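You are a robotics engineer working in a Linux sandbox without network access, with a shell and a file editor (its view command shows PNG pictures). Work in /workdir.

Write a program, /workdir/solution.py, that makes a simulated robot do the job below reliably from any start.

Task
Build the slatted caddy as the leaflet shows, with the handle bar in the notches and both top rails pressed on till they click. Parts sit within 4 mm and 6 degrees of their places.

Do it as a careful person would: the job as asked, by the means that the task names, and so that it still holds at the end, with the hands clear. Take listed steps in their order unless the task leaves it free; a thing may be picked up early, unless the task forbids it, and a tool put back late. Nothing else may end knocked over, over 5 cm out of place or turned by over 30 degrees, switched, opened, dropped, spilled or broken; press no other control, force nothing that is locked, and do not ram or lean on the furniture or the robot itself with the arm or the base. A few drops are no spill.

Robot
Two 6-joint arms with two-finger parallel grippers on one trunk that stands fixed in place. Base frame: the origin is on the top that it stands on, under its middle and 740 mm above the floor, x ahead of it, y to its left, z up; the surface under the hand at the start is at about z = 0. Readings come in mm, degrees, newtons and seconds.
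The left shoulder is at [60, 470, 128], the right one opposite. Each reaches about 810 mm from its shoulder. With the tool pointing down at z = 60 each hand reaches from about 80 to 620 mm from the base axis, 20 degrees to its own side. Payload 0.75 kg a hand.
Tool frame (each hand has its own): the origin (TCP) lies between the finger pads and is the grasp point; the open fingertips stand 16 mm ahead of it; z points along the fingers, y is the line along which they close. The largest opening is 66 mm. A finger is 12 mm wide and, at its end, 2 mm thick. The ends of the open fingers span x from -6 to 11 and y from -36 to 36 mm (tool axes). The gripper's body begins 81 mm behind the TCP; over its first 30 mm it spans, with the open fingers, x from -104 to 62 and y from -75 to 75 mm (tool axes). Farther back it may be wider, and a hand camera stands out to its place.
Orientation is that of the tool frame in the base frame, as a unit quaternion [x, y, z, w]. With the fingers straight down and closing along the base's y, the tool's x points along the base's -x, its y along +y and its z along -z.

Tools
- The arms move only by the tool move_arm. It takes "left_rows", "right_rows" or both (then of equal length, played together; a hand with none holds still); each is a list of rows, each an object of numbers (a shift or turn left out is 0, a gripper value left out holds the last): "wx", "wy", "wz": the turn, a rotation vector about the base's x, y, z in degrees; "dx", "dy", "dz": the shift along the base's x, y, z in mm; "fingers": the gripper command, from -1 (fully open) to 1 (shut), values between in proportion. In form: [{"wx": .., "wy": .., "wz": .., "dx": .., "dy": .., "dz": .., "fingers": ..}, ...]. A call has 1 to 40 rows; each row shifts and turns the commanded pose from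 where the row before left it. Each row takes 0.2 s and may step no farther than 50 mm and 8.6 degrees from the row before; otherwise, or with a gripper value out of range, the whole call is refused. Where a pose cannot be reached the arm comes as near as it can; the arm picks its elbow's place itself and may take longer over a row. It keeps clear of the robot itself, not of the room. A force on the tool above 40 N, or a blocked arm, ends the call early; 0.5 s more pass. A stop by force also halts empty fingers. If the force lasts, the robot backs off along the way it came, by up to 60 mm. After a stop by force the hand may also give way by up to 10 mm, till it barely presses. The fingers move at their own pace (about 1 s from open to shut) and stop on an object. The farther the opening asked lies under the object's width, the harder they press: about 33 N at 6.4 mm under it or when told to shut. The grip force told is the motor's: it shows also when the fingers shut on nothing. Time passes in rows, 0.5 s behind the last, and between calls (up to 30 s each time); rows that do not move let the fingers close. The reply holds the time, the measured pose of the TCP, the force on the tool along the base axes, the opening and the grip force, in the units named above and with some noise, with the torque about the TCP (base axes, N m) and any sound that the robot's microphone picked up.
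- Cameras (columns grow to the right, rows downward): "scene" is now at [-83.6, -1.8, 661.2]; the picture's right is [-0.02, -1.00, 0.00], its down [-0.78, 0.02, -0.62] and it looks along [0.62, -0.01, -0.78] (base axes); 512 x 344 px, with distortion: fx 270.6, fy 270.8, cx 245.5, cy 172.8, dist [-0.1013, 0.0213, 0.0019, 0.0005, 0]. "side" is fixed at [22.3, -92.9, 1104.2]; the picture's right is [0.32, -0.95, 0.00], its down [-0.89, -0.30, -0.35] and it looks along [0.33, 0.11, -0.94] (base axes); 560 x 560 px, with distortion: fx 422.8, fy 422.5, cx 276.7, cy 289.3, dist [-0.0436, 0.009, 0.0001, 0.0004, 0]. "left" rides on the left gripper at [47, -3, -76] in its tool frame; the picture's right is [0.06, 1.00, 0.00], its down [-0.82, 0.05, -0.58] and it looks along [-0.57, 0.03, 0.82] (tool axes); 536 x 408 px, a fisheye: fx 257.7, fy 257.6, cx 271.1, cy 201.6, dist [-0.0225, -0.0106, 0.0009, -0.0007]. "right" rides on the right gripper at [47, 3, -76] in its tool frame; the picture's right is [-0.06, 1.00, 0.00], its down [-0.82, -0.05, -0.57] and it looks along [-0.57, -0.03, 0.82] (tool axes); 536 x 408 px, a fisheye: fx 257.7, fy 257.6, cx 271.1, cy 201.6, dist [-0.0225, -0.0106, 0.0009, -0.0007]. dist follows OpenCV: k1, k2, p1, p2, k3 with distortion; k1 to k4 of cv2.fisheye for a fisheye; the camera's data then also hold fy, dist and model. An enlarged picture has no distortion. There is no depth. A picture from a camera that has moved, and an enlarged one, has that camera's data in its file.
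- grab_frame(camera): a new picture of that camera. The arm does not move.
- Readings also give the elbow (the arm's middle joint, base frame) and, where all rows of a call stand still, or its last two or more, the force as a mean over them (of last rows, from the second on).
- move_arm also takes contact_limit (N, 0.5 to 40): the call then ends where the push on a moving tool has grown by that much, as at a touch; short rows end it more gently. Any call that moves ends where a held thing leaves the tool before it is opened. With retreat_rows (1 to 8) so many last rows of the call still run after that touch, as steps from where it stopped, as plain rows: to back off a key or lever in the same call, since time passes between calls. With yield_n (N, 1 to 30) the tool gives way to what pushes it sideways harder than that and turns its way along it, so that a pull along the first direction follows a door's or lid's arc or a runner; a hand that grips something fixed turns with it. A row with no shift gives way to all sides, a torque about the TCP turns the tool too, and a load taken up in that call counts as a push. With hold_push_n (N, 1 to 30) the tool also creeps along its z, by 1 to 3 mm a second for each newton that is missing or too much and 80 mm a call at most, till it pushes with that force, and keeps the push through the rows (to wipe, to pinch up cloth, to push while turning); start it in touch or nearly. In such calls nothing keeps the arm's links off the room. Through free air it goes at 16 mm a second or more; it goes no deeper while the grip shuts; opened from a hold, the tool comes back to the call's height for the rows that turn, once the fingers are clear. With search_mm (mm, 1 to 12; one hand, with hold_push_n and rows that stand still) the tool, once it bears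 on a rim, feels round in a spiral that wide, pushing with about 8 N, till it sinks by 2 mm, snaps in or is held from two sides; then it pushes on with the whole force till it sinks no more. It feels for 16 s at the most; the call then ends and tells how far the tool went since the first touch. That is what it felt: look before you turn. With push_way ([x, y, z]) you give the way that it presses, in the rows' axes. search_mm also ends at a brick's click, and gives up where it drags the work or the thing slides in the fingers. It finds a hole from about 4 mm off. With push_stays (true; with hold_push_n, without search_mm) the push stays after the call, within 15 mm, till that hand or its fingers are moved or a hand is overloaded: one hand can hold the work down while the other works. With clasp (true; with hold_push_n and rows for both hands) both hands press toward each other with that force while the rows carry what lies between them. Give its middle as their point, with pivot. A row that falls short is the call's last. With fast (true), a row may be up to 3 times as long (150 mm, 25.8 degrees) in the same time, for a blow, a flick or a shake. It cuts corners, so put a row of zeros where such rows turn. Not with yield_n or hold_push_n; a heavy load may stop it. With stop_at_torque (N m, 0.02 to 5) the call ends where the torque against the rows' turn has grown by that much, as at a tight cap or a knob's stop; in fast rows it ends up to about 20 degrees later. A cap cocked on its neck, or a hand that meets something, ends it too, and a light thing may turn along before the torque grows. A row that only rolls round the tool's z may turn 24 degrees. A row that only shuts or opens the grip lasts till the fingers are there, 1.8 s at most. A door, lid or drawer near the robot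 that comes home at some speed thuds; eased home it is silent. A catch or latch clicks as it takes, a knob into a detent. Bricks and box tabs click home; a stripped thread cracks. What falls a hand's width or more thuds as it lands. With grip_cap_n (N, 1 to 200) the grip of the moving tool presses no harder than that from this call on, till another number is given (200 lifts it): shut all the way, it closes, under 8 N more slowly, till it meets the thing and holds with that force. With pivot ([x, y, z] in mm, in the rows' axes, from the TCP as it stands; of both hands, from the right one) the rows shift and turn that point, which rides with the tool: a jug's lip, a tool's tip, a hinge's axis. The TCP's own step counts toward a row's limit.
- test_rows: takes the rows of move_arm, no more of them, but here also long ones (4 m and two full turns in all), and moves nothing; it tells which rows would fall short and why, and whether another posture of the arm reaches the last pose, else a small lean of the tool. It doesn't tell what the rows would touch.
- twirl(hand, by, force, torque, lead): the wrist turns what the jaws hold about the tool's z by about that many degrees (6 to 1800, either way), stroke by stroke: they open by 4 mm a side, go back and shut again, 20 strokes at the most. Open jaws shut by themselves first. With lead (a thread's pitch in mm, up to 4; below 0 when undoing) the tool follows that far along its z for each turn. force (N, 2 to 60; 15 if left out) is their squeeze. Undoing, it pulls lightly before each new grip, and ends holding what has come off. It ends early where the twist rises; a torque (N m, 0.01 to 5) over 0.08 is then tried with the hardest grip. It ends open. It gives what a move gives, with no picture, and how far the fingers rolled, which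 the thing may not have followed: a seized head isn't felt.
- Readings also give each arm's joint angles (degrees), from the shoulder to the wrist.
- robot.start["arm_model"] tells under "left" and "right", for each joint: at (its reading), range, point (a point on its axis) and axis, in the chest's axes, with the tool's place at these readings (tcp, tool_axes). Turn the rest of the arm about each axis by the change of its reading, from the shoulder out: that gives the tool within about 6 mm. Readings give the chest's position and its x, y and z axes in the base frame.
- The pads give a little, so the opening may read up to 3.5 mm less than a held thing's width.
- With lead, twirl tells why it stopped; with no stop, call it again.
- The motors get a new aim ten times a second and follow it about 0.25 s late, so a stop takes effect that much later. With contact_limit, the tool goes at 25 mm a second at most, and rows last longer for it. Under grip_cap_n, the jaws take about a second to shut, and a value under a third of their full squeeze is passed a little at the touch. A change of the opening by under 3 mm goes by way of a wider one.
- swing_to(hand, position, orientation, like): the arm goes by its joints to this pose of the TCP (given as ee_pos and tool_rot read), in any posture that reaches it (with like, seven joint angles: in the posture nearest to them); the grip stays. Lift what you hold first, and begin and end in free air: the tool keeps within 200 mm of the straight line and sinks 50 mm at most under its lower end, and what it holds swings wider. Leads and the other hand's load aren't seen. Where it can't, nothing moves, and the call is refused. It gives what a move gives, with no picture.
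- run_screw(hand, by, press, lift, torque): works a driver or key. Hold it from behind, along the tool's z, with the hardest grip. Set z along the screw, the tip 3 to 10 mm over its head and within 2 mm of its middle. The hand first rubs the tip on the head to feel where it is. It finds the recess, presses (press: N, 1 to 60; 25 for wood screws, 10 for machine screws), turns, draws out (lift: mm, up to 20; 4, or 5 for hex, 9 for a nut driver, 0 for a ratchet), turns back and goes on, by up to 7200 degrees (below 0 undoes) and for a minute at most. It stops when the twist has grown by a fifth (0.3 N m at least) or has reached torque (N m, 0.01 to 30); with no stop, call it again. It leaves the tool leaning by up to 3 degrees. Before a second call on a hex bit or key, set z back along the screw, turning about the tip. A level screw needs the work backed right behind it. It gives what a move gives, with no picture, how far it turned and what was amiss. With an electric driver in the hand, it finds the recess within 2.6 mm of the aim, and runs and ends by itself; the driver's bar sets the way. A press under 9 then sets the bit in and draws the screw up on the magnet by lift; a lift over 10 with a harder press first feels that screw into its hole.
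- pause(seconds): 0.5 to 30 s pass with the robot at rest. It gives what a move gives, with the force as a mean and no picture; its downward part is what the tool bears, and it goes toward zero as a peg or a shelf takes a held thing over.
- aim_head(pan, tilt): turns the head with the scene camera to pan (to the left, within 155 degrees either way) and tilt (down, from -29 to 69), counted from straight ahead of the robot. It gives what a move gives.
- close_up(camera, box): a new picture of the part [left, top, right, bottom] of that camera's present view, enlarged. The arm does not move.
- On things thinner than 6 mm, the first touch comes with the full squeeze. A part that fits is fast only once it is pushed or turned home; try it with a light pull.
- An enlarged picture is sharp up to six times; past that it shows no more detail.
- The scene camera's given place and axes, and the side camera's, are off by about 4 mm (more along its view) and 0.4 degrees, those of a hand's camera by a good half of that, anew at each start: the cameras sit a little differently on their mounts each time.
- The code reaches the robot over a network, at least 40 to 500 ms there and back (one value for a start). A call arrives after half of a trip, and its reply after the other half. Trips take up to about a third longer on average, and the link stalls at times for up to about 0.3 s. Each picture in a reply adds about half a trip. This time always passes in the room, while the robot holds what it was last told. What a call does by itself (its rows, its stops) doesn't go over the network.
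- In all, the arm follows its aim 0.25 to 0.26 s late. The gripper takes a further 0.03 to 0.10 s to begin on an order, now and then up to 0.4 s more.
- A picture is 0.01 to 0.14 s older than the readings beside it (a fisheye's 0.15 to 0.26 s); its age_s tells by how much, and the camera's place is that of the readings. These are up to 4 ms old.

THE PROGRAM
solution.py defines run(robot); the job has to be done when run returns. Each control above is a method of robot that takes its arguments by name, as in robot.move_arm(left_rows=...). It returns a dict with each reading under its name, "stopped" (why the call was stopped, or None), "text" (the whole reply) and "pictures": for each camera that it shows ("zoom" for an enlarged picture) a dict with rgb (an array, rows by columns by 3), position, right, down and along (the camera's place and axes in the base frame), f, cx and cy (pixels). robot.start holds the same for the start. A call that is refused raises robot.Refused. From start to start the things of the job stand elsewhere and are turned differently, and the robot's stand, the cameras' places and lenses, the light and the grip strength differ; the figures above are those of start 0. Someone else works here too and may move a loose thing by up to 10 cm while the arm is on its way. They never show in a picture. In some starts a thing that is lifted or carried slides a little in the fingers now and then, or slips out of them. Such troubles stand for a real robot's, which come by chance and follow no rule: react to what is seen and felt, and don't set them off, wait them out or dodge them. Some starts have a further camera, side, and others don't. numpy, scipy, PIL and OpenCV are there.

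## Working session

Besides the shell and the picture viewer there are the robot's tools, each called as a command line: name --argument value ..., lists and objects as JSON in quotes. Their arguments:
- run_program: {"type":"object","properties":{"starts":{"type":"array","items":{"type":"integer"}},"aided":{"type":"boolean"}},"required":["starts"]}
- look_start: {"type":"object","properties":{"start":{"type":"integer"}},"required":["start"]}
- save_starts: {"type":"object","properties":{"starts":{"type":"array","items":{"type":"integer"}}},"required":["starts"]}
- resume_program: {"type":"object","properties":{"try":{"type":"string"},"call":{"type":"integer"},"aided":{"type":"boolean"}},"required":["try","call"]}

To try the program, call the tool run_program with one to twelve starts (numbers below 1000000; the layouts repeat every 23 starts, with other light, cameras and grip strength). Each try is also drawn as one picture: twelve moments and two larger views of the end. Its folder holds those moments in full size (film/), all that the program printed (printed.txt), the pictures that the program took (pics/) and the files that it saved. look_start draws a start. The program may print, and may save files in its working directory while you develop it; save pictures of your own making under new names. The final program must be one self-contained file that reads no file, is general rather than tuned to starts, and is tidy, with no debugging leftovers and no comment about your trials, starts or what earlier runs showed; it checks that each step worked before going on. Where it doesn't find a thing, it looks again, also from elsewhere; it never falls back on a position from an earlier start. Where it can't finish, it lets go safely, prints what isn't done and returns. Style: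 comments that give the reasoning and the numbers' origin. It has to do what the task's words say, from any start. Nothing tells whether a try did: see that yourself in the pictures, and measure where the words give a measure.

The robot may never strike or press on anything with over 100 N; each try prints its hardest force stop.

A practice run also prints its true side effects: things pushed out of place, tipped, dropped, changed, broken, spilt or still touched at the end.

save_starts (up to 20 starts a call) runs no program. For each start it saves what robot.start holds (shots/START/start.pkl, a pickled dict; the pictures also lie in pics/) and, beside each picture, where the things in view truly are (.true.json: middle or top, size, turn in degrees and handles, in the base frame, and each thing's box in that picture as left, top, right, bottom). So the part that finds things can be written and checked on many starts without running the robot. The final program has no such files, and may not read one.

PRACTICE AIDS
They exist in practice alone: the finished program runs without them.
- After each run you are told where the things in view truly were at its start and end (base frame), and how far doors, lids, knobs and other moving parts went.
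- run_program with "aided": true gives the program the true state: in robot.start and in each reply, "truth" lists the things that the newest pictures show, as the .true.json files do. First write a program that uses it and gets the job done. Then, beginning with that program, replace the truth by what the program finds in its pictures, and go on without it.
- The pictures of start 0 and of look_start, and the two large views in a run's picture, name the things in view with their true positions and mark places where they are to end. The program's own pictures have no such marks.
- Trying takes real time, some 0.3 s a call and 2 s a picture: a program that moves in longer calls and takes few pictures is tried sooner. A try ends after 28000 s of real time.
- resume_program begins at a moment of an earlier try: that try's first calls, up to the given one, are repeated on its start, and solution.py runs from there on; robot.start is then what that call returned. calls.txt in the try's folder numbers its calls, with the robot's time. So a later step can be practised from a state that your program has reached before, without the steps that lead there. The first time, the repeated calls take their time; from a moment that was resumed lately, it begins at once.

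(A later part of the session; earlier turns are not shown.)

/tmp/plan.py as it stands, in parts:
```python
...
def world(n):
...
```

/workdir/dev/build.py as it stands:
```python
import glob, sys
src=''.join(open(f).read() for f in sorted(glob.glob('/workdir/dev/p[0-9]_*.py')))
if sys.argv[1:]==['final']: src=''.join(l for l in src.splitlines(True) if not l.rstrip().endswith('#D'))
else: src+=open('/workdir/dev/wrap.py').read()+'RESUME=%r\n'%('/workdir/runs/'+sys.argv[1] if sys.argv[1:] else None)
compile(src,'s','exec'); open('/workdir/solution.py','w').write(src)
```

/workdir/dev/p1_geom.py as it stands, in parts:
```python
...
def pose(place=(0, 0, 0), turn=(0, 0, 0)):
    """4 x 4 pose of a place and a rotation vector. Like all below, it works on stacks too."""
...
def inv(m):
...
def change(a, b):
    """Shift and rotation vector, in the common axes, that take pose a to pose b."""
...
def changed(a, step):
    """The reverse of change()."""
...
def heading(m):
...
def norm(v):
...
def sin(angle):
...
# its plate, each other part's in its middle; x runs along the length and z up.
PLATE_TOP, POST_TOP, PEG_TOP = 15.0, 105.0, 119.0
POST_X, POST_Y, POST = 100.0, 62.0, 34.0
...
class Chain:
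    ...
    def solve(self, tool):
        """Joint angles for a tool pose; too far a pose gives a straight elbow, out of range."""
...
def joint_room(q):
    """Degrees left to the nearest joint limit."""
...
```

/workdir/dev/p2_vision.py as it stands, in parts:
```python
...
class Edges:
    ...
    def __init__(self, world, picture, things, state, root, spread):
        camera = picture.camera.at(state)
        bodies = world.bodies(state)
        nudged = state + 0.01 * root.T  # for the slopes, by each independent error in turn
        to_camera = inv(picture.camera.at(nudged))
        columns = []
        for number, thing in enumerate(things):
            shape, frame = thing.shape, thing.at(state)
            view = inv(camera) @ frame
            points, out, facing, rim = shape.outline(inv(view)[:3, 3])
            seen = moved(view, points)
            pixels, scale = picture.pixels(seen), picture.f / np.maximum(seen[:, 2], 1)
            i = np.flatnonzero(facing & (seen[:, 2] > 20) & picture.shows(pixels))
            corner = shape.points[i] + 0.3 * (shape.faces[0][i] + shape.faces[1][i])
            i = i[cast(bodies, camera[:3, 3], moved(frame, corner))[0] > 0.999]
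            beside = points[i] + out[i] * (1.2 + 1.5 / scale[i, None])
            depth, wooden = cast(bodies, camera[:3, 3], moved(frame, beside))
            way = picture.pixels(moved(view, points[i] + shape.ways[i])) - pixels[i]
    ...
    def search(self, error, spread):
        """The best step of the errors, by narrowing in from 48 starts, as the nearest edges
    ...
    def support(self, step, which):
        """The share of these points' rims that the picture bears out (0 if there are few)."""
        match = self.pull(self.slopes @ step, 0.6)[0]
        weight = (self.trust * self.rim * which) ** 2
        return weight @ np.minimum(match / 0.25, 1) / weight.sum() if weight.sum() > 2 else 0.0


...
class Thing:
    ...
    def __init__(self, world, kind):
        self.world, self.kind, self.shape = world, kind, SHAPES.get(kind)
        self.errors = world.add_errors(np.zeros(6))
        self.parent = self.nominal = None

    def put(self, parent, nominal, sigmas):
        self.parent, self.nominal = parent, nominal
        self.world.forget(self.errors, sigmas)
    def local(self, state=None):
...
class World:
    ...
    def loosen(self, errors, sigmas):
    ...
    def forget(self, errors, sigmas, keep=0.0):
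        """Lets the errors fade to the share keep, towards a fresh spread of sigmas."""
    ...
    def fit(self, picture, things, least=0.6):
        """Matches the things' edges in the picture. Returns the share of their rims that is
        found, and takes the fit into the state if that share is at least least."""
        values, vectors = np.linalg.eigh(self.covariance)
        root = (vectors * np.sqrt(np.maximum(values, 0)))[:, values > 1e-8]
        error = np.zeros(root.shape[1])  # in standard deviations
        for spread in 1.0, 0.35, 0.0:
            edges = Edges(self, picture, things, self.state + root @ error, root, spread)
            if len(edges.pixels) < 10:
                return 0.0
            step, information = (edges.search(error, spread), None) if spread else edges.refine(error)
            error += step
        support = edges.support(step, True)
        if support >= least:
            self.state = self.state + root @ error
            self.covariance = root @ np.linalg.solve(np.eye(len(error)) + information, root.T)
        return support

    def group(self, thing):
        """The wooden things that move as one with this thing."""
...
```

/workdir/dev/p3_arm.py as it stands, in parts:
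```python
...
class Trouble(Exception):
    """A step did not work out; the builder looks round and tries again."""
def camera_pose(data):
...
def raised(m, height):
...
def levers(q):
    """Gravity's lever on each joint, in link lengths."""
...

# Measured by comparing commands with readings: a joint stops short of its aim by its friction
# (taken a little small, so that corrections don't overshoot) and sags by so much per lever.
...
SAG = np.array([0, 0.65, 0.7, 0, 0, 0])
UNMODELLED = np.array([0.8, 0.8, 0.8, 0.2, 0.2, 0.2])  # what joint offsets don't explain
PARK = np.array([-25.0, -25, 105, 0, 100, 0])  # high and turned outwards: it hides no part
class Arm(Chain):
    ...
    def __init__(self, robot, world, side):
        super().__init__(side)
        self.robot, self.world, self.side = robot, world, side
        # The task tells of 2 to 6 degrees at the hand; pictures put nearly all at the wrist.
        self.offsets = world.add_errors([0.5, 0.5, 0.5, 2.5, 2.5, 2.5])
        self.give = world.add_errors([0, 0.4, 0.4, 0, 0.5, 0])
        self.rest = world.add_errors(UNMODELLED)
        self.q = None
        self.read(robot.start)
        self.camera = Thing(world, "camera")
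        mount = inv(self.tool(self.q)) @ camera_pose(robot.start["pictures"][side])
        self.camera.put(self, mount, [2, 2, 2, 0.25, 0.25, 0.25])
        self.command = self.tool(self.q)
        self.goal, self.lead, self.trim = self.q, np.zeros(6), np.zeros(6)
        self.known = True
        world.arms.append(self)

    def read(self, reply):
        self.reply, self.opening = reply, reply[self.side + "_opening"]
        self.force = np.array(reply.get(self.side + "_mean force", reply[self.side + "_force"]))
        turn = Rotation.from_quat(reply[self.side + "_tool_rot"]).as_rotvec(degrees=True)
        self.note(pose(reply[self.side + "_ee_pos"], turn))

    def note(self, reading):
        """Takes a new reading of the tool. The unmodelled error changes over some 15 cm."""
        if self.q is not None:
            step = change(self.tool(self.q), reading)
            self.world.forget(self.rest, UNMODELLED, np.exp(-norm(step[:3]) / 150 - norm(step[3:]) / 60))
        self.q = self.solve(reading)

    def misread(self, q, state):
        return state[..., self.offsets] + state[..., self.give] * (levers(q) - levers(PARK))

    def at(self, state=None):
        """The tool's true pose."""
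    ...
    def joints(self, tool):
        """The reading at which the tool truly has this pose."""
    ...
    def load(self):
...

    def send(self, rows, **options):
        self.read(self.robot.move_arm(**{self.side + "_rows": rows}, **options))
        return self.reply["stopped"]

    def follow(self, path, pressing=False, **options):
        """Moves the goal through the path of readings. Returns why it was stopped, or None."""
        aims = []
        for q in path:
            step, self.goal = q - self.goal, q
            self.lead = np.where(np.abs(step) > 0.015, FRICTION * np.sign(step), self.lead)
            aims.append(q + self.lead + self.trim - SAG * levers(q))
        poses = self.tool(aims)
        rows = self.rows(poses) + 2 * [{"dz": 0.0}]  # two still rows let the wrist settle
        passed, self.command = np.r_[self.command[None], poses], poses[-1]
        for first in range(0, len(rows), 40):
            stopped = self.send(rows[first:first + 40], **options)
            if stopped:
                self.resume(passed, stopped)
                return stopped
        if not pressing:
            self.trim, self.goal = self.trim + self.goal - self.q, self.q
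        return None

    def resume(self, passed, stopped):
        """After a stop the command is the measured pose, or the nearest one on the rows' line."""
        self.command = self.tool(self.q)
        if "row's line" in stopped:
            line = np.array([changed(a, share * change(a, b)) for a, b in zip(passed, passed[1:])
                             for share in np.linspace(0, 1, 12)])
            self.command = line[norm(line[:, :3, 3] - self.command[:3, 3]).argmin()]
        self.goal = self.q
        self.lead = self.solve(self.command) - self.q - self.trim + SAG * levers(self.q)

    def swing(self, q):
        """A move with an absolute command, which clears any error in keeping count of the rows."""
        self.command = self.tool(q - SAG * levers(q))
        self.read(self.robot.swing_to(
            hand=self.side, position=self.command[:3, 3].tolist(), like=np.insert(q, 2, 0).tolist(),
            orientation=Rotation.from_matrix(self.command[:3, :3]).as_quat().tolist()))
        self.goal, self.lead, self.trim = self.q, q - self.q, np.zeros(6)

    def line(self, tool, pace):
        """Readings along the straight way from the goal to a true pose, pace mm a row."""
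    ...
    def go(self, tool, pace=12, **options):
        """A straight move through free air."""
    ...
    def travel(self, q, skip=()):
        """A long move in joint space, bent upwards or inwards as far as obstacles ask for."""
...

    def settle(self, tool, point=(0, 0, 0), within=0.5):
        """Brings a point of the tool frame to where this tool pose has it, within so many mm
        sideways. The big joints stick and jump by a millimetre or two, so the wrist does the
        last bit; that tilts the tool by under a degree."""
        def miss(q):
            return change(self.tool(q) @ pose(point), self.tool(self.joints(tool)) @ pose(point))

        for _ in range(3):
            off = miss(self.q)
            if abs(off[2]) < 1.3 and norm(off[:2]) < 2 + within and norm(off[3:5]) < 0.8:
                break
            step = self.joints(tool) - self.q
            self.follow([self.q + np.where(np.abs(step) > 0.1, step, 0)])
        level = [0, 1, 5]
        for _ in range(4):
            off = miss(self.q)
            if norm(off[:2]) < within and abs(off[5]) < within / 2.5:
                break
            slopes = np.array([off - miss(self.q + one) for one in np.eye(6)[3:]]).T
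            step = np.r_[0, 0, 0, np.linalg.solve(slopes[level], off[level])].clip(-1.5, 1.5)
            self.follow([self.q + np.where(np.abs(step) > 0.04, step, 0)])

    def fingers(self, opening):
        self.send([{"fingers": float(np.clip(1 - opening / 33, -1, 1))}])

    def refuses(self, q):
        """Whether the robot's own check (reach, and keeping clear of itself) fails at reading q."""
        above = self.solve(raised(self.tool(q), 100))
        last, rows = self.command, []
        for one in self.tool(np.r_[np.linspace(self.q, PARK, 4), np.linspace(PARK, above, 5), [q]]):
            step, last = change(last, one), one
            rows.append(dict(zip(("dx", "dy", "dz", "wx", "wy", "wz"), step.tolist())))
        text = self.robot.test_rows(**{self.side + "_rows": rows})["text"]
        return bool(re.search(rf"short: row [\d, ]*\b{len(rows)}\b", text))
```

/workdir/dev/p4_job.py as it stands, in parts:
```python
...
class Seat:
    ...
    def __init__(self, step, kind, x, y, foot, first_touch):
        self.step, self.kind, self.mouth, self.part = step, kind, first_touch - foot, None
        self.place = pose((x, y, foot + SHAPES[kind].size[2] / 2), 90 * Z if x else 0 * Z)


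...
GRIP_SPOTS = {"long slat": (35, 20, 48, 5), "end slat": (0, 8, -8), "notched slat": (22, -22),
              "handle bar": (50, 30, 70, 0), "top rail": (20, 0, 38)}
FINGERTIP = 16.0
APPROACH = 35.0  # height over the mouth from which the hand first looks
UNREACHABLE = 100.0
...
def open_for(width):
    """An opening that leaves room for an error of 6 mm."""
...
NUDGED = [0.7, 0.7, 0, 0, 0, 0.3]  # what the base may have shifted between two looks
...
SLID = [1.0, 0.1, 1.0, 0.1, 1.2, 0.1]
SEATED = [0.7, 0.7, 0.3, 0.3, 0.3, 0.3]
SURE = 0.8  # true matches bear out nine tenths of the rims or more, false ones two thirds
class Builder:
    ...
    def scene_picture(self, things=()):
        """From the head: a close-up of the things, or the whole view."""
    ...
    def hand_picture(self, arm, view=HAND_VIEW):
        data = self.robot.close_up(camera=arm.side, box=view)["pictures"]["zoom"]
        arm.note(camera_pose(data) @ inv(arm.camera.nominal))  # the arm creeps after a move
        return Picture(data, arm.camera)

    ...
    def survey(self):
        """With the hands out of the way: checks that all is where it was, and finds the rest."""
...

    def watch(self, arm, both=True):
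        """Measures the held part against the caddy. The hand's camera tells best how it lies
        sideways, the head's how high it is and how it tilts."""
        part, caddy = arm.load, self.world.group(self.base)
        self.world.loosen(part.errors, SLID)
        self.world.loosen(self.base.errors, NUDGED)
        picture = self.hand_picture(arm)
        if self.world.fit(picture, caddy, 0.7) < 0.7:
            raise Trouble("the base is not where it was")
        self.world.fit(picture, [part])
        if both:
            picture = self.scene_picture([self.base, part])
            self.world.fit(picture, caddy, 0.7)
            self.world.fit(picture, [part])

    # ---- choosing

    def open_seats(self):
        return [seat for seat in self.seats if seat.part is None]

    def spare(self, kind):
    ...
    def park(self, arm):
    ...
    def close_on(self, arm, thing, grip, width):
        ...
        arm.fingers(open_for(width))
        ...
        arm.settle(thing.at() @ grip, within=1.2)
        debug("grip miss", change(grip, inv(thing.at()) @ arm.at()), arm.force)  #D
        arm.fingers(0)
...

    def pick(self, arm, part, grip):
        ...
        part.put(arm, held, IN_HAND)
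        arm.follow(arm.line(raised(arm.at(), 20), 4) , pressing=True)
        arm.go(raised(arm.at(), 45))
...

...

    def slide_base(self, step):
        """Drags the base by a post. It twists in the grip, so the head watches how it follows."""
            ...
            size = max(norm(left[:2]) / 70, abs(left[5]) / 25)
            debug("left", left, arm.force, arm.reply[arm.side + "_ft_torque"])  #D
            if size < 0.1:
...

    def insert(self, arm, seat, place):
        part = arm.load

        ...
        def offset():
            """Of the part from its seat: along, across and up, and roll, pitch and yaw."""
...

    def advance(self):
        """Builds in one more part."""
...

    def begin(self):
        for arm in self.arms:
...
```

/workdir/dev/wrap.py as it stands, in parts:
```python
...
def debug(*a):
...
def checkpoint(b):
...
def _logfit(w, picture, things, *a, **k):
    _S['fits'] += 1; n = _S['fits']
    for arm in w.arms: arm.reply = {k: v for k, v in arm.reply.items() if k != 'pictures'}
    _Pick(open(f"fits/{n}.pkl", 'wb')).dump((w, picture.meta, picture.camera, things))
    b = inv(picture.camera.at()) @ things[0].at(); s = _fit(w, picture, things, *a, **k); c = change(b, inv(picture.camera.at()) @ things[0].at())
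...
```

```bash
cd /workdir && python - <<'E'
def sub(p, *pairs):
    s=open(p).read()
    for a,b in zip(pairs[::2],pairs[1::2]):
        assert s.count(a)==1,(s.count(a),a)
        s=s.replace(a,b)
    open(p,'w').write(s)
open('/workdir/dev/sub.py','w').write('''def sub(p, *pairs):
    p='/workdir/dev/'+p; s=open(p).read()
    for a,b in zip(pairs[::2],pairs[1::2]):
        assert s.count(a)==1,(s.count(a),a)
        s=s.replace(a,b)
    open(p,'w').write(s)
def between(p,a,b,new):
    """replace from the start of a up to (not including) b"""
    p='/workdir/dev/'+p; s=open(p).read(); assert s.count(a)==1,(s.count(a),a); i=s.index(a); j=s.index(b,i+1) if b else len(s)
    open(p,'w').write(s[:i]+new+s[j:])
''')
exec(open('/workdir/dev/sub.py').read())
sub('p1_geom.py','15.0, 105.0, 119.0','16.0, 106.0, 119.0')
between('p3_arm.py','# Measured by comparing commands','UNMODELLED =','''def sag(q):
    """How far gravity holds each joint off its aim, from commands compared with readings."""
    upper, fore = sin(q[..., 1] + 11), sin(q[..., 1] + q[..., 2])
    return np.multiply.outer(upper, [0, 1.16, 0, 0, 0, 0]) + np.multiply.outer(
        fore, [0, 0.73, 0.55, 0, 0, 0])


def friction(q):
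    """How far each joint stops short of its aim. It grows with the joint's load."""
    return 0.44 * np.abs(sag(q)) + [0.18, 0, 0, 0.03, 0.03, 0]


''')
between('p3_arm.py','    def read(self, reply):','    def misread','''    def read(self, reply):
        """Takes in a reply's readings. The unmodelled error changes over some 15 cm."""
        self.opening = reply[self.side + "_opening"]
        self.force = np.array(reply.get(self.side + "_mean force", reply[self.side + "_force"]))
        self.clicked |= bool(re.search("heard:.*(snap|click)", reply["text"]))
        turn = Rotation.from_quat(reply[self.side + "_tool_rot"]).as_rotvec(degrees=True)
        reading = pose(reply[self.side + "_ee_pos"], turn)
        if self.q is not None:
            step = change(self.tool(self.q), reading)
            self.world.forget(self.rest, UNMODELLED, np.exp(-norm(step[:3]) / 150 - norm(step[3:]) / 60))
        self.q = self.solve(reading)

''')
sub('p3_arm.py','        self.q = None\n','        self.q, self.clicked = None, False\n')
between('p3_arm.py','    def send(self','    def resume','''    def send(self, rows, **options):
        reply = self.robot.move_arm(**{self.side + "_rows": rows}, **options)
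        self.read(reply)
        return reply["stopped"]

    def follow(self, path, pressing=False, **options):
        """Moves the goal through the path of readings. Returns why it was stopped, or None.
        When pressing, the arm may touch something, so nothing is learnt from where it ends."""
        aims, last = [], self.goal
        for q in path:
            moving = np.abs(q - last) > 0.05
            self.lead = np.where(moving, friction(q) * np.sign(q - last), self.lead)
            last = np.where(moving, q, last)
            aims.append(q + self.lead + self.trim - sag(q))
        if not pressing:
            # The motors' aims are only renewed once the command is 1 mm or 0.6 degrees away.
            # A last flick of the roll joint renews them without moving the TCP.
            aims.insert(-1, aims[-1] + (0, 0, 0, 0, 0, 1.4))
        poses = self.tool(aims)
        rows = self.rows(poses) + 2 * [{"dz": 0.0}]  # two still rows let the wrist settle
        passed, self.command, self.goal = np.r_[self.command[None], poses], poses[-1], path[-1]
        for first in range(0, len(rows), 40):
            stopped = self.send(rows[first:first + 40], **options)
            if stopped:
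                self.resume(passed, stopped)
                return stopped
        if not pressing:
            self.trim, self.goal = self.trim + self.goal - self.q, self.q
        return None

''')
sub('p3_arm.py','self.trim + SAG * levers(self.q)','self.trim + sag(self.q)','q - SAG * levers(q))','q - sag(q))')
between('p3_arm.py','    def settle(self','    def fingers','''    def settle(self, tool, point=(0, 0, 0), within=0.5):
        """Brings a point of the tool frame to where this tool pose has it, within so many mm
        sideways. The big joints stick and jump by a millimetre or two, so the wrist does the
        last bit; that tilts the tool by under a degree."""
        def miss(q):
            return change(self.tool(q) @ pose(point), self.tool(self.joints(tool)) @ pose(point))

        for attempt in range(4):
            off, level = miss(self.q), [0, 1, 5]
            if attempt < 2 and (abs(off[2]) > 2 or norm(off[:2]) > 2 + within or norm(off[3:5]) > 1):
                step = self.joints(tool) - self.q
                step[:3] *= np.abs(step[:3]) > 0.1
            elif norm(off[:2]) > within or abs(off[5]) > within / 2:
                slopes = np.array([off - miss(self.q + one) for one in np.eye(6)[3:]]).T
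                step = np.r_[0, 0, 0, np.linalg.solve(slopes[level], off[level])].clip(-1.5, 1.5)
            else:
                return
            self.follow([self.q + step])

    def shift(self, height, pace, **options):
        """Moves the goal up or down, whatever the tool touches."""
        goal = self.tool(self.goal + self.misread(self.goal, self.world.state))
        goal = changed(goal, self.world.state[self.rest])
        return self.follow(self.line(raised(goal, height), pace), pressing=True, **options)

    def push(self, force, depth):
        """Presses down till it takes this force, or by depth at most. The arm gives by 0.4 to
        1.4 mm a newton, so that no step overshoots by much."""
        while self.force[2] < force and depth > 0:
            step = min(np.clip(0.5 * (force - self.force[2]), 3, 6), depth)
            depth -= step
            if self.shift(-step, 2.5):
                break

''')
sub('p3_arm.py','''        return bool(re.search(rf"short: row [\\d, ]*\\b{len(rows)}\\b", text))''',
'''        short = re.search(rf"short: row [\\d, ]*\\b{len(rows)}\\b", text)
        return bool(short) and "other arm" not in text  # that one will have made way''')
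sub('wrap.py',"    for arm in w.arms: arm.reply = {k: v for k, v in arm.reply.items() if k != 'pictures'}\n","")
sub('p4_job.py',"        arm.note(camera_pose(data) @ inv(arm.camera.nominal))  # the arm creeps after a move\n","",
 '"top rail": (20, 0, 38)','"top rail": (0, 20, 38)', ''', arm.force, arm.reply[arm.side + "_ft_torque"])''',', arm.force)')
# per-thing support
sub('p2_vision.py','''        """The share of these points' rims that the picture bears out (0 if there are few)."""''','''        """The share of these points' rims that the picture bears out (NaN if there are few)."""''',
'if weight.sum() > 2 else 0.0','if weight.sum() > 2 else np.nan',
'''        error = np.zeros(root.shape[1])  # in standard deviations
''','''        error = np.zeros(root.shape[1])  # in standard deviations
        for thing in things:
            thing.support = np.nan
''',
'''        support = edges.support(step, True)
''','''        for number, thing in enumerate(things):
            thing.support = edges.support(step, edges.owner == number)
        support = np.nan_to_num(edges.support(step, True))
''',
'''        self.parent = self.nominal = None

''','''        self.parent = self.nominal = None
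        self.support = np.nan  # in the last picture that it was matched in

''')
between('p4_job.py','    def watch(self','    # ---- choosing','''    def watch(self, arm):
        """Measures the held part against the caddy. The hand's camera tells best how it lies
        sideways, the head's how high it is and how it tilts."""
        part, caddy = arm.load, self.world.group(self.base)
        self.world.loosen(self.base.errors, NUDGED)
        picture = self.hand_picture(arm)
        if self.world.fit(picture, caddy, 0.7) < 0.7:
            raise Trouble("the base is not where it was")
        self.feel(part, picture)
        picture = self.scene_picture([self.base, part])
        self.world.fit(picture, caddy, 0.7)
        self.world.fit(picture, [part])

    def feel(self, part, picture):
        """Finds how a held part lies in the fingers, in which it may have slid or turned."""
        for spread in SLID, SLIPPED:
            self.world.loosen(part.errors, spread)
            if self.world.fit(picture, [part], SURE) >= SURE:
                return
        if self.world.fit(picture, [part]) < 0.6:
            raise Trouble(f"the {part.kind} is not as it was gripped")

''')
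sub('p4_job.py','SEATED = [','SLIPPED = [6, 0.1, 5, 0.1, 8, 0.1]\nSEATED = [')
between('p4_job.py','        arm.follow(arm.line(raised(arm.at(), 20), 4) , pressing=True)','    def slide_base','''        self.withdraw(arm, 65)
        self.feel(part, self.hand_picture(arm))
        debug("in hand", change(inv(grip), part.local()), arm.opening)  #D

    def withdraw(self, arm, height):
        """Straight up, and slowly while the hand is still among things."""
        start = arm.at()
        path = [arm.joints(raised(start, up)) for up in (3, 7, 12, 18, *np.arange(26, height, 12), height)]
        path = [q for q in path if joint_room(q) > 0]
        stopped = arm.follow(path, pressing=True) if path else None
        if stopped:
            raise Trouble(f"the {arm.side} arm was held up ({stopped})")

''')
between('p4_job.py','    def insert(self','    def advance','''    def offset(self, part, place):
        """Of a part from its place on the base: along, across and up; roll, pitch and yaw."""
        upright = pose(place[:3, 3], heading(place) * Z)
        return change(pose(), inv(self.base.at() @ upright) @ part.at() @ inv(place) @ upright)

    def gap(self, part, place):
        """How far the part's higher end is above its place."""
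        off = self.offset(part, place)
        return off[2] + abs(part.shape.size[0] / 2 * sin(off[4]))

    def insert(self, arm, seat, place):
        part = arm.load

        def tool(height):
            return self.base.at() @ raised(place, height) @ inv(part.local())

        def foot():
            return (part.local() @ inv(place) @ raised(place, -part.shape.size[2] / 2))[:3, 3]

        arm.travel(arm.joints(tool(seat.mouth + APPROACH)))
        self.watch(arm)
        debug("above", self.offset(part, place), "mouth", seat.mouth)  #D
        for _ in range(5):
            arm.go(tool(seat.mouth + 5), pace=6)
            for _ in range(3):
                self.watch(arm)
                off = self.offset(part, place)
                arm.settle(tool(seat.mouth + 5), foot(), 0.6)
                debug("hover", off, self.offset(part, place), change(part.nominal, part.local()))  #D
                if norm(off[:2]) < 3 and norm(off[3:]) < 2:  # so small a correction is sure
                    break
            arm.shift(seat.mouth - 9 - self.offset(part, place)[2], 2.4)
            debug("pushed", self.offset(part, place), arm.force)  #D
            self.watch(arm)
            debug("entered?", self.offset(part, place), change(part.nominal, part.local()))  #D
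            if self.gap(part, place) < seat.mouth - 3:
                break
            arm.follow(arm.line(raised(arm.at(), 10), 3), pressing=True)
        else:
            raise Trouble(f"the {part.kind} does not go in")
        arm.clicked = False
        stopped = arm.follow(arm.line(tool(-2), 4), pressing=True, contact_limit=12)
        debug("down", self.offset(part, place), arm.force, stopped)  #D
        if part.kind == "top rail":
            for force in CLICK_FORCES:
                arm.push(force, 30)
                debug("pressed", self.offset(part, place), arm.force)  #D
                if arm.clicked:
                    break
            arm.follow(arm.line(raised(arm.at(), -1), 4), pressing=True)
        gap = max(self.gap(part, place), 0)
        arm.fingers(open_for(part.shape.size[1]))
        part.put(self.base, raised(place, gap / 3), [1, 1, 1.5 + gap / 2, 1, 1 + gap / 3, 0.5])
        seat.part, seat.turned, seat.clicked = part, place, arm.clicked
        self.withdraw(arm, max(60, 150 - arm.at()[2, 3]))
        self.inspect(arm, seat)

    def inspect(self, arm, seat):
        """Checks with both cameras that a part has stayed in its seat, and how high it lies."""
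        part, supports = seat.part, []
        others = [one for one in self.world.group(self.base) if one is not part]
        self.world.loosen(self.base.errors, NUDGED)
        for picture in self.hand_picture(arm), self.scene_picture([self.base]):
            self.world.fit(picture, others)
            supports.append(self.world.fit(picture, [part]))
        debug("SEATED", part.kind, self.offset(part, seat.turned), supports)  #D
        if max(supports) < 0.7:
            self.lose(part)
            raise Trouble(f"the {part.kind} is not in its place")

    def lose(self, thing):
        thing.parent = thing.nominal = None
        for seat in self.seats:
            if seat.part is thing:
                seat.part = None

''')
sub('p4_job.py','FINGERTIP = 16.0','FINGERTIP = 16.0\nCLICK_FORCES = (15, 22, 30)  # the robot stops by itself at 40 N',
'self.step, self.kind, self.mouth, self.part = step, kind, first_touch - foot, None','self.step, self.kind, self.mouth = step, kind, first_touch - foot\n        self.part, self.turned, self.clicked = None, None, False')
between('p4_job.py','    def begin(self):',None,'''    def back_off(self):
        """Takes both hands out of the way; a part that is still held comes along."""
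        for arm in self.arms:
            if arm.load and arm.opening < 4:
                self.lose(arm.load)
            if np.abs(arm.q - PARK).max() > 5:
                arm.goal, arm.trim = arm.q, arm.trim.clip(-0.7, 0.7)
                if not arm.load:
                    arm.fingers(open_for(arm.opening))
                if arm.at()[2, 3] < 170:
                    self.withdraw(arm, 190 - arm.at()[2, 3])
                self.park(arm)

    def begin(self):
        for arm in self.arms:
            arm.swing(PARK)

    def build(self):
        setbacks = 0
        while setbacks < 4:
            try:
                self.back_off()
                self.survey()
                if not self.open_seats():
                    return
                while self.open_seats():
                    checkpoint(self)  #D
                    self.advance()
                    setbacks = 0
            except Trouble as trouble:
                print(f"Setback: {trouble}.")
                debug("TROUBLE", trouble)  #D
                checkpoint(self)  #D
                setbacks += 1


def run(robot):
    builder = Builder(robot)
    builder.begin()
    builder.build()
''')
E
python dev/build.py
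```

```text
(no output)
```

run_program --starts '[24,26,34]'

```text
start 24: the program ran to its end; ended at 880 s after 606 calls; force stops 0; side effects: caddy end is still touched; picture: runs/017_start24/film.png
truly, at the start (base frame, mm): caddy base middle [200.0, -48.0, 59.0], turned 175.0 degrees; long side slat middle [123.0, 211.0, 31.0], turned -76.0 degrees; plain end slat middle [389.0, -263.0, 31.0], turned -108.0 degrees; long side slat middle [174.0, 223.0, 31.0], turned -76.0 degrees; plain end slat middle [340.0, -246.0, 31.0], turned -108.0 degrees; long side slat middle [224.0, 235.0, 31.0], turned -76.0 degrees; notched end slat middle [290.0, -230.0, 31.0], turned -108.0 degrees; long side slat middle [275.0, 248.0, 31.0], turned -76.0 degrees; notched end slat middle [241.0, -213.0, 31.0], turned -108.0 degrees; handle bar middle [381.0, 357.0, 9.0], turned 87.0 degrees; top rail middle [467.0, -442.0, 8.0], turned 1.0 degrees; top rail middle [201.0, -356.0, 8.0], turned -82.0 degrees; slat holder middle [199.0, 229.0, 10.0], turned -76.0 degrees; slat holder middle [315.0, -238.0, 10.0], turned -108.0 degrees; leaflet middle [593.0, -109.0, 133.0], turned -95.0 degrees
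truly, at the end (base frame, mm): caddy base middle [194.0, -2.0, 59.0], turned 167.0 degrees; long side slat middle [209.0, 58.0, 39.0], turned -13.0 degrees; plain end slat middle [291.0, -25.0, 39.0], turned -103.0 degrees; long side slat middle [180.0, -63.0, 39.0], turned -13.0 degrees; plain end slat middle [96.0, 21.0, 65.0], turned -103.0 degrees; long side slat middle [209.0, 58.0, 84.0], turned -13.0 degrees; notched end slat middle [95.0, 18.0, 137.0], turned -102.0 degrees; long side slat middle [181.0, -62.0, 105.0], turned 167.0 degrees; notched end slat middle [291.0, -24.0, 84.0], turned -103.0 degrees; handle bar middle [381.0, 357.0, 9.0], turned 87.0 degrees; top rail middle [467.0, -442.0, 8.0], turned 1.0 degrees; top rail middle [201.0, -356.0, 8.0], turned -82.0 degrees; slat holder middle [199.0, 229.0, 10.0], turned -76.0 degrees; slat holder middle [315.0, -238.0, 10.0], turned -108.0 degrees
Setback: the end slat does not go in.
Setback: the notched slat does not go in.
Setback: the notched slat does not go in.
Setback: the notched slat does not go in.
Setback: the notched slat does not go in.
real 701s cpu 85s

start 26: the program ran to its end; ended at 749 s after 475 calls; force stops 0; side effects: none; picture: runs/017_start26/film.png
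truly, at the start (base frame, mm): caddy base middle [285.0, -46.0, 59.0], turned -131.0 degrees; long side slat middle [163.0, 271.0, 31.0], turned -105.0 degrees; plain end slat middle [404.0, -262.0, 31.0], turned -91.0 degrees; long side slat middle [214.0, 257.0, 31.0], turned -105.0 degrees; plain end slat middle [352.0, -261.0, 31.0], turned -91.0 degrees; long side slat middle [264.0, 244.0, 31.0], turned -105.0 degrees; notched end slat middle [300.0, -260.0, 31.0], turned -91.0 degrees; long side slat middle [314.0, 231.0, 31.0], turned -105.0 degrees; notched end slat middle [248.0, -259.0, 31.0], turned -91.0 degrees; handle bar middle [468.0, 291.0, 9.0], turned -129.0 degrees; top rail middle [76.0, -321.0, 8.0], turned -76.0 degrees; top rail middle [268.0, -499.0, 8.0], turned 25.0 degrees; slat holder middle [239.0, 251.0, 10.0], turned -105.0 degrees; slat holder middle [326.0, -261.0, 10.0], turned -91.0 degrees; leaflet middle [625.0, -121.0, 133.0], turned -92.0 degrees
truly, at the end (base frame, mm): caddy base middle [202.0, -55.0, 59.0], turned -55.0 degrees; long side slat middle [253.0, -21.0, 39.0], turned 125.0 degrees; plain end slat middle [144.0, 27.0, 39.0], turned -145.0 degrees; long side slat middle [151.0, -91.0, 39.0], turned 124.0 degrees; plain end slat middle [258.0, -138.0, 39.0], turned -145.0 degrees; long side slat middle [252.0, -19.0, 84.0], turned -56.0 degrees; notched end slat middle [145.0, 28.0, 84.0], turned -145.0 degrees; long side slat middle [150.0, -90.0, 84.0], turned -56.0 degrees; notched end slat middle [259.0, -137.0, 84.0], turned -145.0 degrees; handle bar middle [203.0, -56.0, 97.0], turned -55.0 degrees; top rail middle [260.0, -140.0, 114.0], turned 125.0 degrees; top rail middle [143.0, 30.0, 114.0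], turned -55.0 degrees; slat holder middle [239.0, 251.0, 10.0], turned -105.0 degrees; slat holder middle [325.0, -261.0, 10.0], turned -91.0 degrees
real 525s cpu 76s

start 34: the program ran to its end; ended at 633 s after 351 calls; force stops 0; side effects: none; picture: runs/017_start34/film.png
truly, at the start (base frame, mm): caddy base middle [358.0, -3.0, 59.0], turned 0.0 degrees; long side slat middle [109.0, 215.0, 31.0], turned -99.0 degrees; plain end slat middle [373.0, -157.0, 31.0], turned -91.0 degrees; long side slat middle [161.0, 207.0, 31.0], turned -99.0 degrees; plain end slat middle [321.0, -156.0, 31.0], turned -91.0 degrees; long side slat middle [212.0, 199.0, 31.0], turned -99.0 degrees; notched end slat middle [269.0, -155.0, 31.0], turned -91.0 degrees; long side slat middle [263.0, 191.0, 31.0], turned -99.0 degrees; notched end slat middle [217.0, -155.0, 31.0], turned -91.0 degrees; handle bar middle [360.0, 323.0, 9.0], turned 81.0 degrees; top rail middle [379.0, -297.0, 8.0], turned -97.0 degrees; top rail middle [371.0, -388.0, 8.0], turned -102.0 degrees; slat holder middle [295.0, -156.0, 10.0], turned -91.0 degrees; slat holder middle [186.0, 203.0, 10.0], turned -99.0 degrees; leaflet middle [624.0, 112.0, 133.0], turned -90.0 degrees
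truly, at the end (base frame, mm): caddy base middle [195.0, 9.0, 59.0], turned -7.0 degrees; long side slat middle [203.0, 70.0, 39.0], turned 173.0 degrees; plain end slat middle [96.0, 20.0, 39.0], turned -97.0 degrees; long side slat middle [188.0, -53.0, 39.0], turned 173.0 degrees; plain end slat middle [295.0, -4.0, 39.0], turned 84.0 degrees; long side slat middle [204.0, 70.0, 84.0], turned 173.0 degrees; notched end slat middle [96.0, 21.0, 84.0], turned -97.0 degrees; long side slat middle [187.0, -53.0, 84.0], turned -7.0 degrees; notched end slat middle [295.0, -5.0, 84.0], turned -97.0 degrees; handle bar middle [194.0, 8.0, 97.0], turned 173.0 degrees; top rail middle [379.0, -297.0, 8.0], turned -97.0 degrees; top rail middle [298.0, -4.0, 114.0], turned -7.0 degrees
Setback: no hand can take the top rail to its place.
Setback: no hand can take the top rail to its place.
Setback: no hand can take the top rail to its place.
Setback: no hand can take the top rail to its place.
real 417s cpu 63s
```

```bash
cd /workdir; grep -v '   fit' runs/017_start24/dbg.txt | grep -v checkpoint | cut -c1-210 | head -120
```

```text
[11 6s] survey [('leaflet', [490.0, -96.0, 0.0], -6), ('base', [192.0, -48.0, 0.0], 175), ('long holder', [189.0, 230.0, -0.0], 104), ('end holder', [308.0, -238.0, -0.0], -108), ('top rail', [460.0, -442.0, 8.
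[14 6s] slide [ 0.  48.   0.   0.   0.  -7.5] left [100. -62.  75.] 8
[22 33s] grip miss [ 0.2 -0.5  0.2 -0.4 -0.2  0. ] [-0.   0.1  0.9]
[23 34s] opening 33.7 [-0.4 -0.5  3.8]
[23 34s] left [ 5.3 57.2 -0.1 -0.  -0.  -7.4] [-0.4 -0.5  3.8]
[25 36s] left [ 1.8  2.2 -0.1  0.1 -0.   0.2] [-0.  -5.1  0.1]
[30 42s] PLAN long slat left [35.   0.  12.5] [ 0. -0. -1.] [  0.  -62.   38.5] [73.3 18.1 99.4  4.8 60.9 66.3]
[39 57s] grip miss [ 0.1 -0.1 -0.8  0.3 -0.   0.4] [ 0.4 -0.3  1.4]
[40 58s] opening 10.9 [ 0.6 -0.8  2.3]
[42 61s] in hand [-0.1 -0.  -1.2 -0.   0.2 -0.1] 10.9
[45 66s] above [  3.1  -0.8 125.9  -0.8   0.9  -0.3] mouth 90.0
[51 74s] hover [-0.1  2.8 96.2  0.2  0.3  0.1] [ 0.1 -0.4 94.   0.2 -0.3 -0.2] [ 0.9  0.  -1.1 -0.3 -0.5  0. ]
[52 76s] pushed [-0.1 -0.1 82.2  0.6 -0.1 -0.3] [-0.1  0.   0.1]
[54 76s] entered? [-0.3 -0.1 82.7  0.5  0.4 -0.2] [ 0.8  0.1 -1.5 -0.4 -1.  -0. ]
[55 82s] down [-2.1  0.4  0.5  0.3  0.4 -0.2] [-0.3  1.2  2.8] None
[59 87s] SEATED long slat [-0.   0.6 -0.4 -0.2  0.3 -0. ] [np.float64(1.0000000000000002), np.float64(1.0000000000000002)]
[61 87s] PLAN long slat left [35.   0.  12.5] [ 0. -0. -1.] [ 0.  62.  38.5] [79.5 39.1 63.8  5.  75.6 72.5]
[67 98s] grip miss [ 0.5 -0.6  0.4  0.1 -0.3  0. ] [-0.2 -0.1  0.9]
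[68 99s] opening 11.0 [ 0.  -0.5  2.3]
[70 101s] in hand [-0.   0.1 -0.   0.   0.2 -0.1] 11.0
[73 106s] above [  1.8  -1.7 126.3  -0.1   1.1   0. ] mouth 90.0
[77 111s] hover [-0.3  2.8 96.1  0.2  0.  -0.2] [-0.2  0.2 94.  -0.1  0.1  0.1] [-0.4  0.  -0.5 -0.  -0.7  0. ]
[78 113s] pushed [ 0.1 -0.6 82.2 -0.2  0.1 -0.1] [ 0.7 -5.   0.2]
[80 113s] entered? [ 0.3 -0.3 82.  -0.2  0.2 -0.1] [-0.3  0.  -0.4 -0.  -0.9  0. ]
[81 120s] down [-0.4  0.8  1.5  0.1 -0.1 -0.1] [0.5 0.1 0.9] None
[85 124s] SEATED long slat [ 0.2  0.3 -0.8 -0.1 -0.2  0. ] [np.float64(0.9615318848976847), np.float64(0.0)]
[86 124s] test right hand would fall short: row 9, 10 (row 9: the arm would meet the other arm; short by 198.0 mm and 21.0 degrees; no clear posture reaches the last
[86 124s] PLAN end slat right [ 0.   0.  12.5] [ 0. -0. -1.] [100.    0.   38.5] [86.2 32.  77.3  0.  70.8  8.9]
[97 153s] grip miss [ 0.1  0.1 -0.3 -0.2  0.  -0.1] [0.2 0.1 0.9]
[98 154s] opening 11.0 [0.5 0.7 2.4]
[100 157s] in hand [ 0.3 -0.  -0.7 -0.   0.4  0.1] 11.0
[103 163s] above [  0.7  -0.2 127.7  -0.3  -1.9  -0.1] mouth 90.0
[110 172s] hover [-0.7 -1.1 97.5 -0.1 -1.3  0.3] [ 0.4  0.6 95.3  0.1 -0.  -0.2] [ 0.1  0.2 -1.7  0.1  3.8  0.6]
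[111 174s] pushed [-0.8 -0.3 84.7  0.   0.4 -0.1] [-0.2 -2.5  5.8]
[113 174s] entered? [ 0.2 -0.8 87.3 -0.1 -0.4 -0.3] [ 0.5  0.3 -4.1 -0.   4.5  0.8]
[121 185s] hover [-1.9 -1.6 95.8 -0.3  1.3  0.3] [-0.2 -0.5 94.7 -0.1 -0.5  0. ] [ 0.4  0.4 -3.5 -0.1  3.6  0.8]
[122 187s] pushed [-0.3 -0.2 85.1 -0.1 -0.2  0.1] [-1.6 -1.8  7. ]
[124 187s] entered? [-0.3 -0.4 87.7 -0.1 -0.3 -0.3] [ 0.6  0.4 -6.1 -0.1  3.7  1.1]
[128 191s] hover [ 0.3  0.1 96.2  0.2 -0.6  0. ] [ 0.3  0.1 96.2  0.2 -0.6  0. ] [ 0.9  0.4 -7.  -0.   4.4  1.3]
[129 194s] pushed [-0.7  0.3 86.1 -0.1 -0.   0.1] [-0.9 -0.5  6.3]
[131 194s] entered? [-0.9 -0.2 86.8 -0.   0.9  0.1] [ 0.8  0.4 -7.5  0.   3.5  1.3]
[137 202s] hover [ 0.   0.5 94.9  0.3 -0.3 -0.6] [-0.6  0.2 94.4 -0.  -0.3  0.2] [ 0.9  0.4 -7.8  0.1  3.6  1.2]
[138 204s] pushed [-1.4  0.4 87.3 -0.2  0.2  0.2] [-0.7 -0.8  5.3]
[140 204s] entered? [-1.4  0.2 87.4 -0.2  0.4  0.2] [ 0.8  0.4 -7.7  0.1  3.4  1.2]
[146 212s] hover [-0.2 -0.3 94.  -0.1  0.8  0.4] [ 0.2 -0.3 93.5  0.2  0.7  0.2] [ 0.8  0.4 -7.2  0.2  2.5  1.1]
[147 214s] pushed [-0.8 -0.4 86.7  0.1  1.1  0.3] [0.2 0.6 3.3]
[149 214s] entered? [-0.8 -0.4 87.   0.1  0.7  0.3] [ 0.8  0.4 -7.5  0.2  3.   1.1]
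[150 217s] TROUBLE the end slat does not go in
[160 228s] survey [('leaflet', [490.0, -96.0, 0.0], -6), ('base', [189.0, -2.0, 1.0], 168), ('long holder', [194.0, 232.0, -0.0], 104), ('end holder', [311.0, -236.0, -0.0], -108), ('top rail', [463.0, -440.0, 
[160 228s] PLAN end slat right [-0.6  0.4  4.6] [-0.1 -0.  -1. ] [100.    0.   38.5] [87.3 30.9 82.1 -3.7 63.6  9.5]
[163 238s] above [  0.5   1.  126.   -0.2   2.1  -0.4] mouth 90.0
[170 247s] hover [-1.  -0.9 96.8  0.1  0.1  0.4] [-1.   0.5 93.6  0.8 -0.3 -0.6] [ 0.4  0.3 -6.   0.2  1.2  0.8]
[171 249s] pushed [-2.7  0.2 87.6  0.7  0.3 -0.5] [ 0.3 -0.7  5.1]
[173 249s] entered? [-2.6  0.  88.9  0.8 -1.3 -0.7] [ 0.6  0.4 -7.2  0.3  2.8  1.1]
[179 257s] hover [-1.8  0.4 97.5 -0.   1.5  0.2] [-0.   0.3 94.  -0.1  0.2  0.3] [ 0.6  0.4 -6.9  0.3  1.8  1.1]
[180 259s] pushed [-2.1  1.1 85.6 -0.1  0.7  0.2] [-0.6 -0.9  6. ]
[182 259s] entered? [-2.2  0.5 86.  -0.   1.3  0. ] [ 0.4  0.4 -7.2  0.4  1.2  1.2]
[190 270s] hover [-0.6  1.1 96.   0.2  0.  -0.3] [-0.6  0.2 94.9  0.  -0.4 -0. ] [ 0.5  0.4 -7.6  0.4  1.5  1.2]
[191 272s] pushed [-1.5 -0.1 84.8 -0.2  0.1 -0.1] [-0.7  0.3  6.5]
[193 272s] entered? [-2.1 -0.1 84.5 -0.2  2.1 -0. ] [ 0.1  0.4 -7.2  0.4 -0.5  1.3]
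[194 276s] TEXT move_arm ["stopped in row 17 (right hand): the force on the tool changed by as much as was asked; the commanded pose now lies on the row's line, as far along as the tool got"]
[194 276s] down [ 1.1  0.4 32.6 -0.1  0.4  0. ] [-0.5 -3.2 -1. ] stopped in row 17 (right hand): the force on the tool changed by as much as was asked; the commanded pose now lies on the row's line, as far alon
[198 280s] SEATED end slat [-0.3  0.1 23.9 -0.4  0.3 -0.7] [np.float64(0.8018292025863518), np.float64(0.7081233197210982)]
[198 280s] PLAN end slat right [ 0.   0.  12.5] [ 0. -0. -1.] [-100.     0.    38.5] [ 64.1  34.3  74.7  -3.5  70.7 -12.6]
[207 296s] grip miss [ 0.1 -0.8  0.1 -0.2  0.1 -0.5] [0.3 0.2 1.3]
[208 297s] opening 11.1 [0.7 0.5 1. ]
[210 300s] in hand [ 0.7 -0.1 -0.8 -0.   0.4 -0.2] 11.1
[213 305s] above [ -3.4   2.2 120.1   0.1  -0.3   0.1] mouth 90.0
[220 314s] hover [-0.7  1.  95.6  0.3  0.1  0.2] [ 0.7 -0.8 96.1  0.  -0.2 -0.1] [ 0.7 -0.2 -0.8  0.2  0.1 -0.2]
[221 317s] pushed [ 1.2  0.2 82.3  0.3 -0.1  0. ] [0.5 0.8 0.8]
[223 317s] entered? [ 1.  -0.2 81.9  0.3 -0.2  0.1] [ 0.7 -0.2 -0.7  0.2  0.1 -0.2]
[224 323s] down [1.1 0.7 3.  0.1 0.4 0.3] [0.4 2.1 1.3] None
[228 327s] SEATED end slat [-1.8 -0.5  0.7  0.3  0.4 -0.1] [np.float64(0.9963854862414894), np.float64(1.0)]
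[228 327s] PLAN long slat left [-35.    0.   12.5] [ 0.  0. -1.] [  0.  -62.   83.5] [  65.4   21.3   85.3    4.8   71.8 -121.2]
[240 353s] grip miss [-0.2 -0.2 -0.8 -0.1  0.3 -0. ] [ 0.  -0.3  0.8]
[241 354s] opening 11.0 [ 0.1 -1.   1.1]
[243 357s] in hand [-0.5  0.1 -1.5  0.  -0.8  0.1] 11.0
[247 373s] above [ 0.1 -1.2 81.7 -0.3  0.5  0.3] mouth 45.0
[254 382s] hover [ 0.8  0.9 51.9 -0.  -0.1  0.1] [-1.  -0.3 48.6 -0.4  0.2  0.3] [-0.5  0.  -1.1  0.1 -0.2 -0. ]
[255 384s] pushed [-1.2  0.4 40.5  0.1  0.5  0. ] [-1.8  0.3  6. ]
[257 384s] entered? [-1.   0.6 40.4  0.   1.   0.1] [-0.6  0.  -0.8  0.2  0.4 -0. ]
[264 394s] hover [ 1.1 -1.1 50.8 -0.2 -0.3 -0.2] [ 0.1 -0.6 51.1  0.  -0.   0.2] [-0.6  0.1 -0.6  0.1  0.2 -0.1]
[265 396s] pushed [-0.4 -0.2 38.   0.5  0.2  0.2] [-0.1 -0.6  0.8]
[267 396s] entered? [-0.3 -0.4 38.1  0.4  0.5  0.1] [-0.6  0.1 -0.6  0.1  0.4 -0. ]
[268 400s] down [-0.4  0.2  0.4  0.2 -0.  -0.2] [ 0.3 -0.4  1.6] None
[272 403s] SEATED long slat [-0.7  0.1 -0.5  0.3  0.1 -0.2] [np.float64(1.0), np.float64(0.9762562721261963)]
[273 403s] PLAN long slat left [-35.    0.   12.5] [ 0.2  0.  -1. ] [ 0.  62.  83.5] [83.7 34.5 64.3 -6.9 76.4 79.3]
[282 428s] grip miss [ 0.4  0.5  0.7 -0.1 -0.2  0.1] [ 0.1 -0.6  0.6]
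[283 430s] opening 11.0 [-0.3  0.2  1.3]
[285 432s] in hand [ 1.5  0.  -0.1  0.3  0.5 -0.2] 11.0
[288 440s] above [ 1.1  1.9 79.   0.3  0.2  0.1] mouth 45.0
[295 449s] hover [-0.3  0.9 49.   0.1  0.1 -0. ] [ 1.  -0.5 52.8 -0.2 -0.7 -0. ] [-0.4  0.  -0.1  0.4  0.1 -0.2]
[296 451s] pushed [ 1.  -1.7 39.1 -0.3 -0.8 -0.7] [-0.2  1.1  3.1]
[298 451s] entered? [ 1.4 -1.3 39.4 -0.3 -2.1 -0.4] [-0.6  0.1 -0.2  0.3 -1.2 -0.4]
[303 458s] hover [-1.9 -0.9 47.2  0.3  0.1 -0.3] [-0.  -0.2 50.4 -0.1 -0.1 -0. ] [-0.5  0.1 -0.4  0.3 -1.2 -0.4]
[304 460s] pushed [ 1.5 -0.5 39.6 -0.2 -0.3 -0.2] [-1.1  1.6  1.5]
[306 460s] entered? [ 1.6 -0.4 39.6 -0.2 -0.9 -0.2] [-0.5  0.1 -0.4  0.4 -1.9 -0.4]
[307 464s] TEXT move_arm ["stopped in row 10 (left hand): the force on the tool changed by as much as was asked; the commanded pose now lies on the row's line, as far along as the tool got"]
[307 464s] down [ 0.6  0.6 17.8 -0.2 -0.5 -0.2] [ 0.1  1.7 -1.2] stopped in row 10 (left hand): the force on the tool changed by as much as was asked; the commanded pose now lies on the row's line, as far along
[311 467s] SEATED long slat [  0.4   0.4  19.7  -0.4 -10.9  -0.1] [np.float64(0.7694865389227271), np.float64(1.0)]
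[312 467s] PLAN notched slat right [22.   0.  12.5] [ 0. -0. -1.] [-100.     0.    83.5] [ 63.4  27.5  77.1  -3.4  75.  -13.5]
[320 489s] grip miss [-0.4  0.6  0.6 -0.2 -0.1  0.2] [-0.5  0.2  1. ]
[321 490s] opening 11.3 [-0.2  0.2  1.9]
[323 493s] in hand [ 0.4 -0.1  0.4 -0.3  0.6  0.2] 11.3
[326 498s] above [ 1.3 -0.1 78.1  0.2 -0.2 -0.1] mouth 45.0
[331 504s] hover [-1.1  0.2 51.7 -0.   0.5  0.2] [ 0.1 -0.3 50.3 -0.4  0.2 -0.3] [ 0.3 -0.1 -0.3 -0.1  0.6  0.1]
[332 507s] pushed [ 0.6  0.3 37.8 -0.2  0.3  0. ] [0.5 0.8 0.8]
[334 507s] entered? [ 0.7  0.3 37.6 -0.2  0.1  0.1] [ 0.4 -0.1 -0.3 -0.1  0.7  0.1]
[335 510s] down [-0.4  0.3  0.1  0.2  0.   0.4] [0.4 0.3 2.1] None
[339 514s] SEATED notched slat [-0.5 -0.1 -0.6  0.  -0.3  0.3] [np.float64(0.9879849897022865), np.float64(0.9963493368650874)]
[341 514s] PLAN notched slat right [-22.    0.   12.5] [ 0. -0. -1.] [100.    0.   83.5] [87.  34.3 65.4 -3.6 79.9 10.2]
[351 533s] grip miss [-1.1  0.4  0.9 -0.3  0.1 -0.3] [-0.1 -0.2  0.8]
[352 534s] opening 11.3 [0.5 0.7 2. ]
[354 537s] in hand [ 1.5 -0.1 -0.1 -0.1  0.6 -0. ] 11.3
[357 542s] above [ 0.7 -0.8 79.9  0.2 -0.2  0.6] mouth 45.0
[364 552s] hover [-0.7 -1.7 53.5  0.6 -0.1 -0.7] [-0.4  0.6 53.  -0.1  0.1  0.1] [ 0.5  0.2 -1.2  0.3  0.7 -0.1]
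[365 554s] pushed [-1.4  0.9 51.1 -0.3  1.5  0.1] [-0.5 -1.6 20.4]
[367 554s] entered? [-1.9  0.4 50.6 -0.3  1.8  0.1] [-0.   0.1 -0.4  0.2  0.3 -0.1]
[375 566s] hover [ 1.1  1.5 52.  -0.2  0.   0.2] [-0.4 -0.3 51.7 -0.1  0.4 -0.1] [ 0.1 -0.  -0.4  0.2  0.2  0. ]
[376 568s] pushed [-1.2 -0.3 50.3 -0.3  1.6 -0.2] [ 0.  -1.4 23.3]
```

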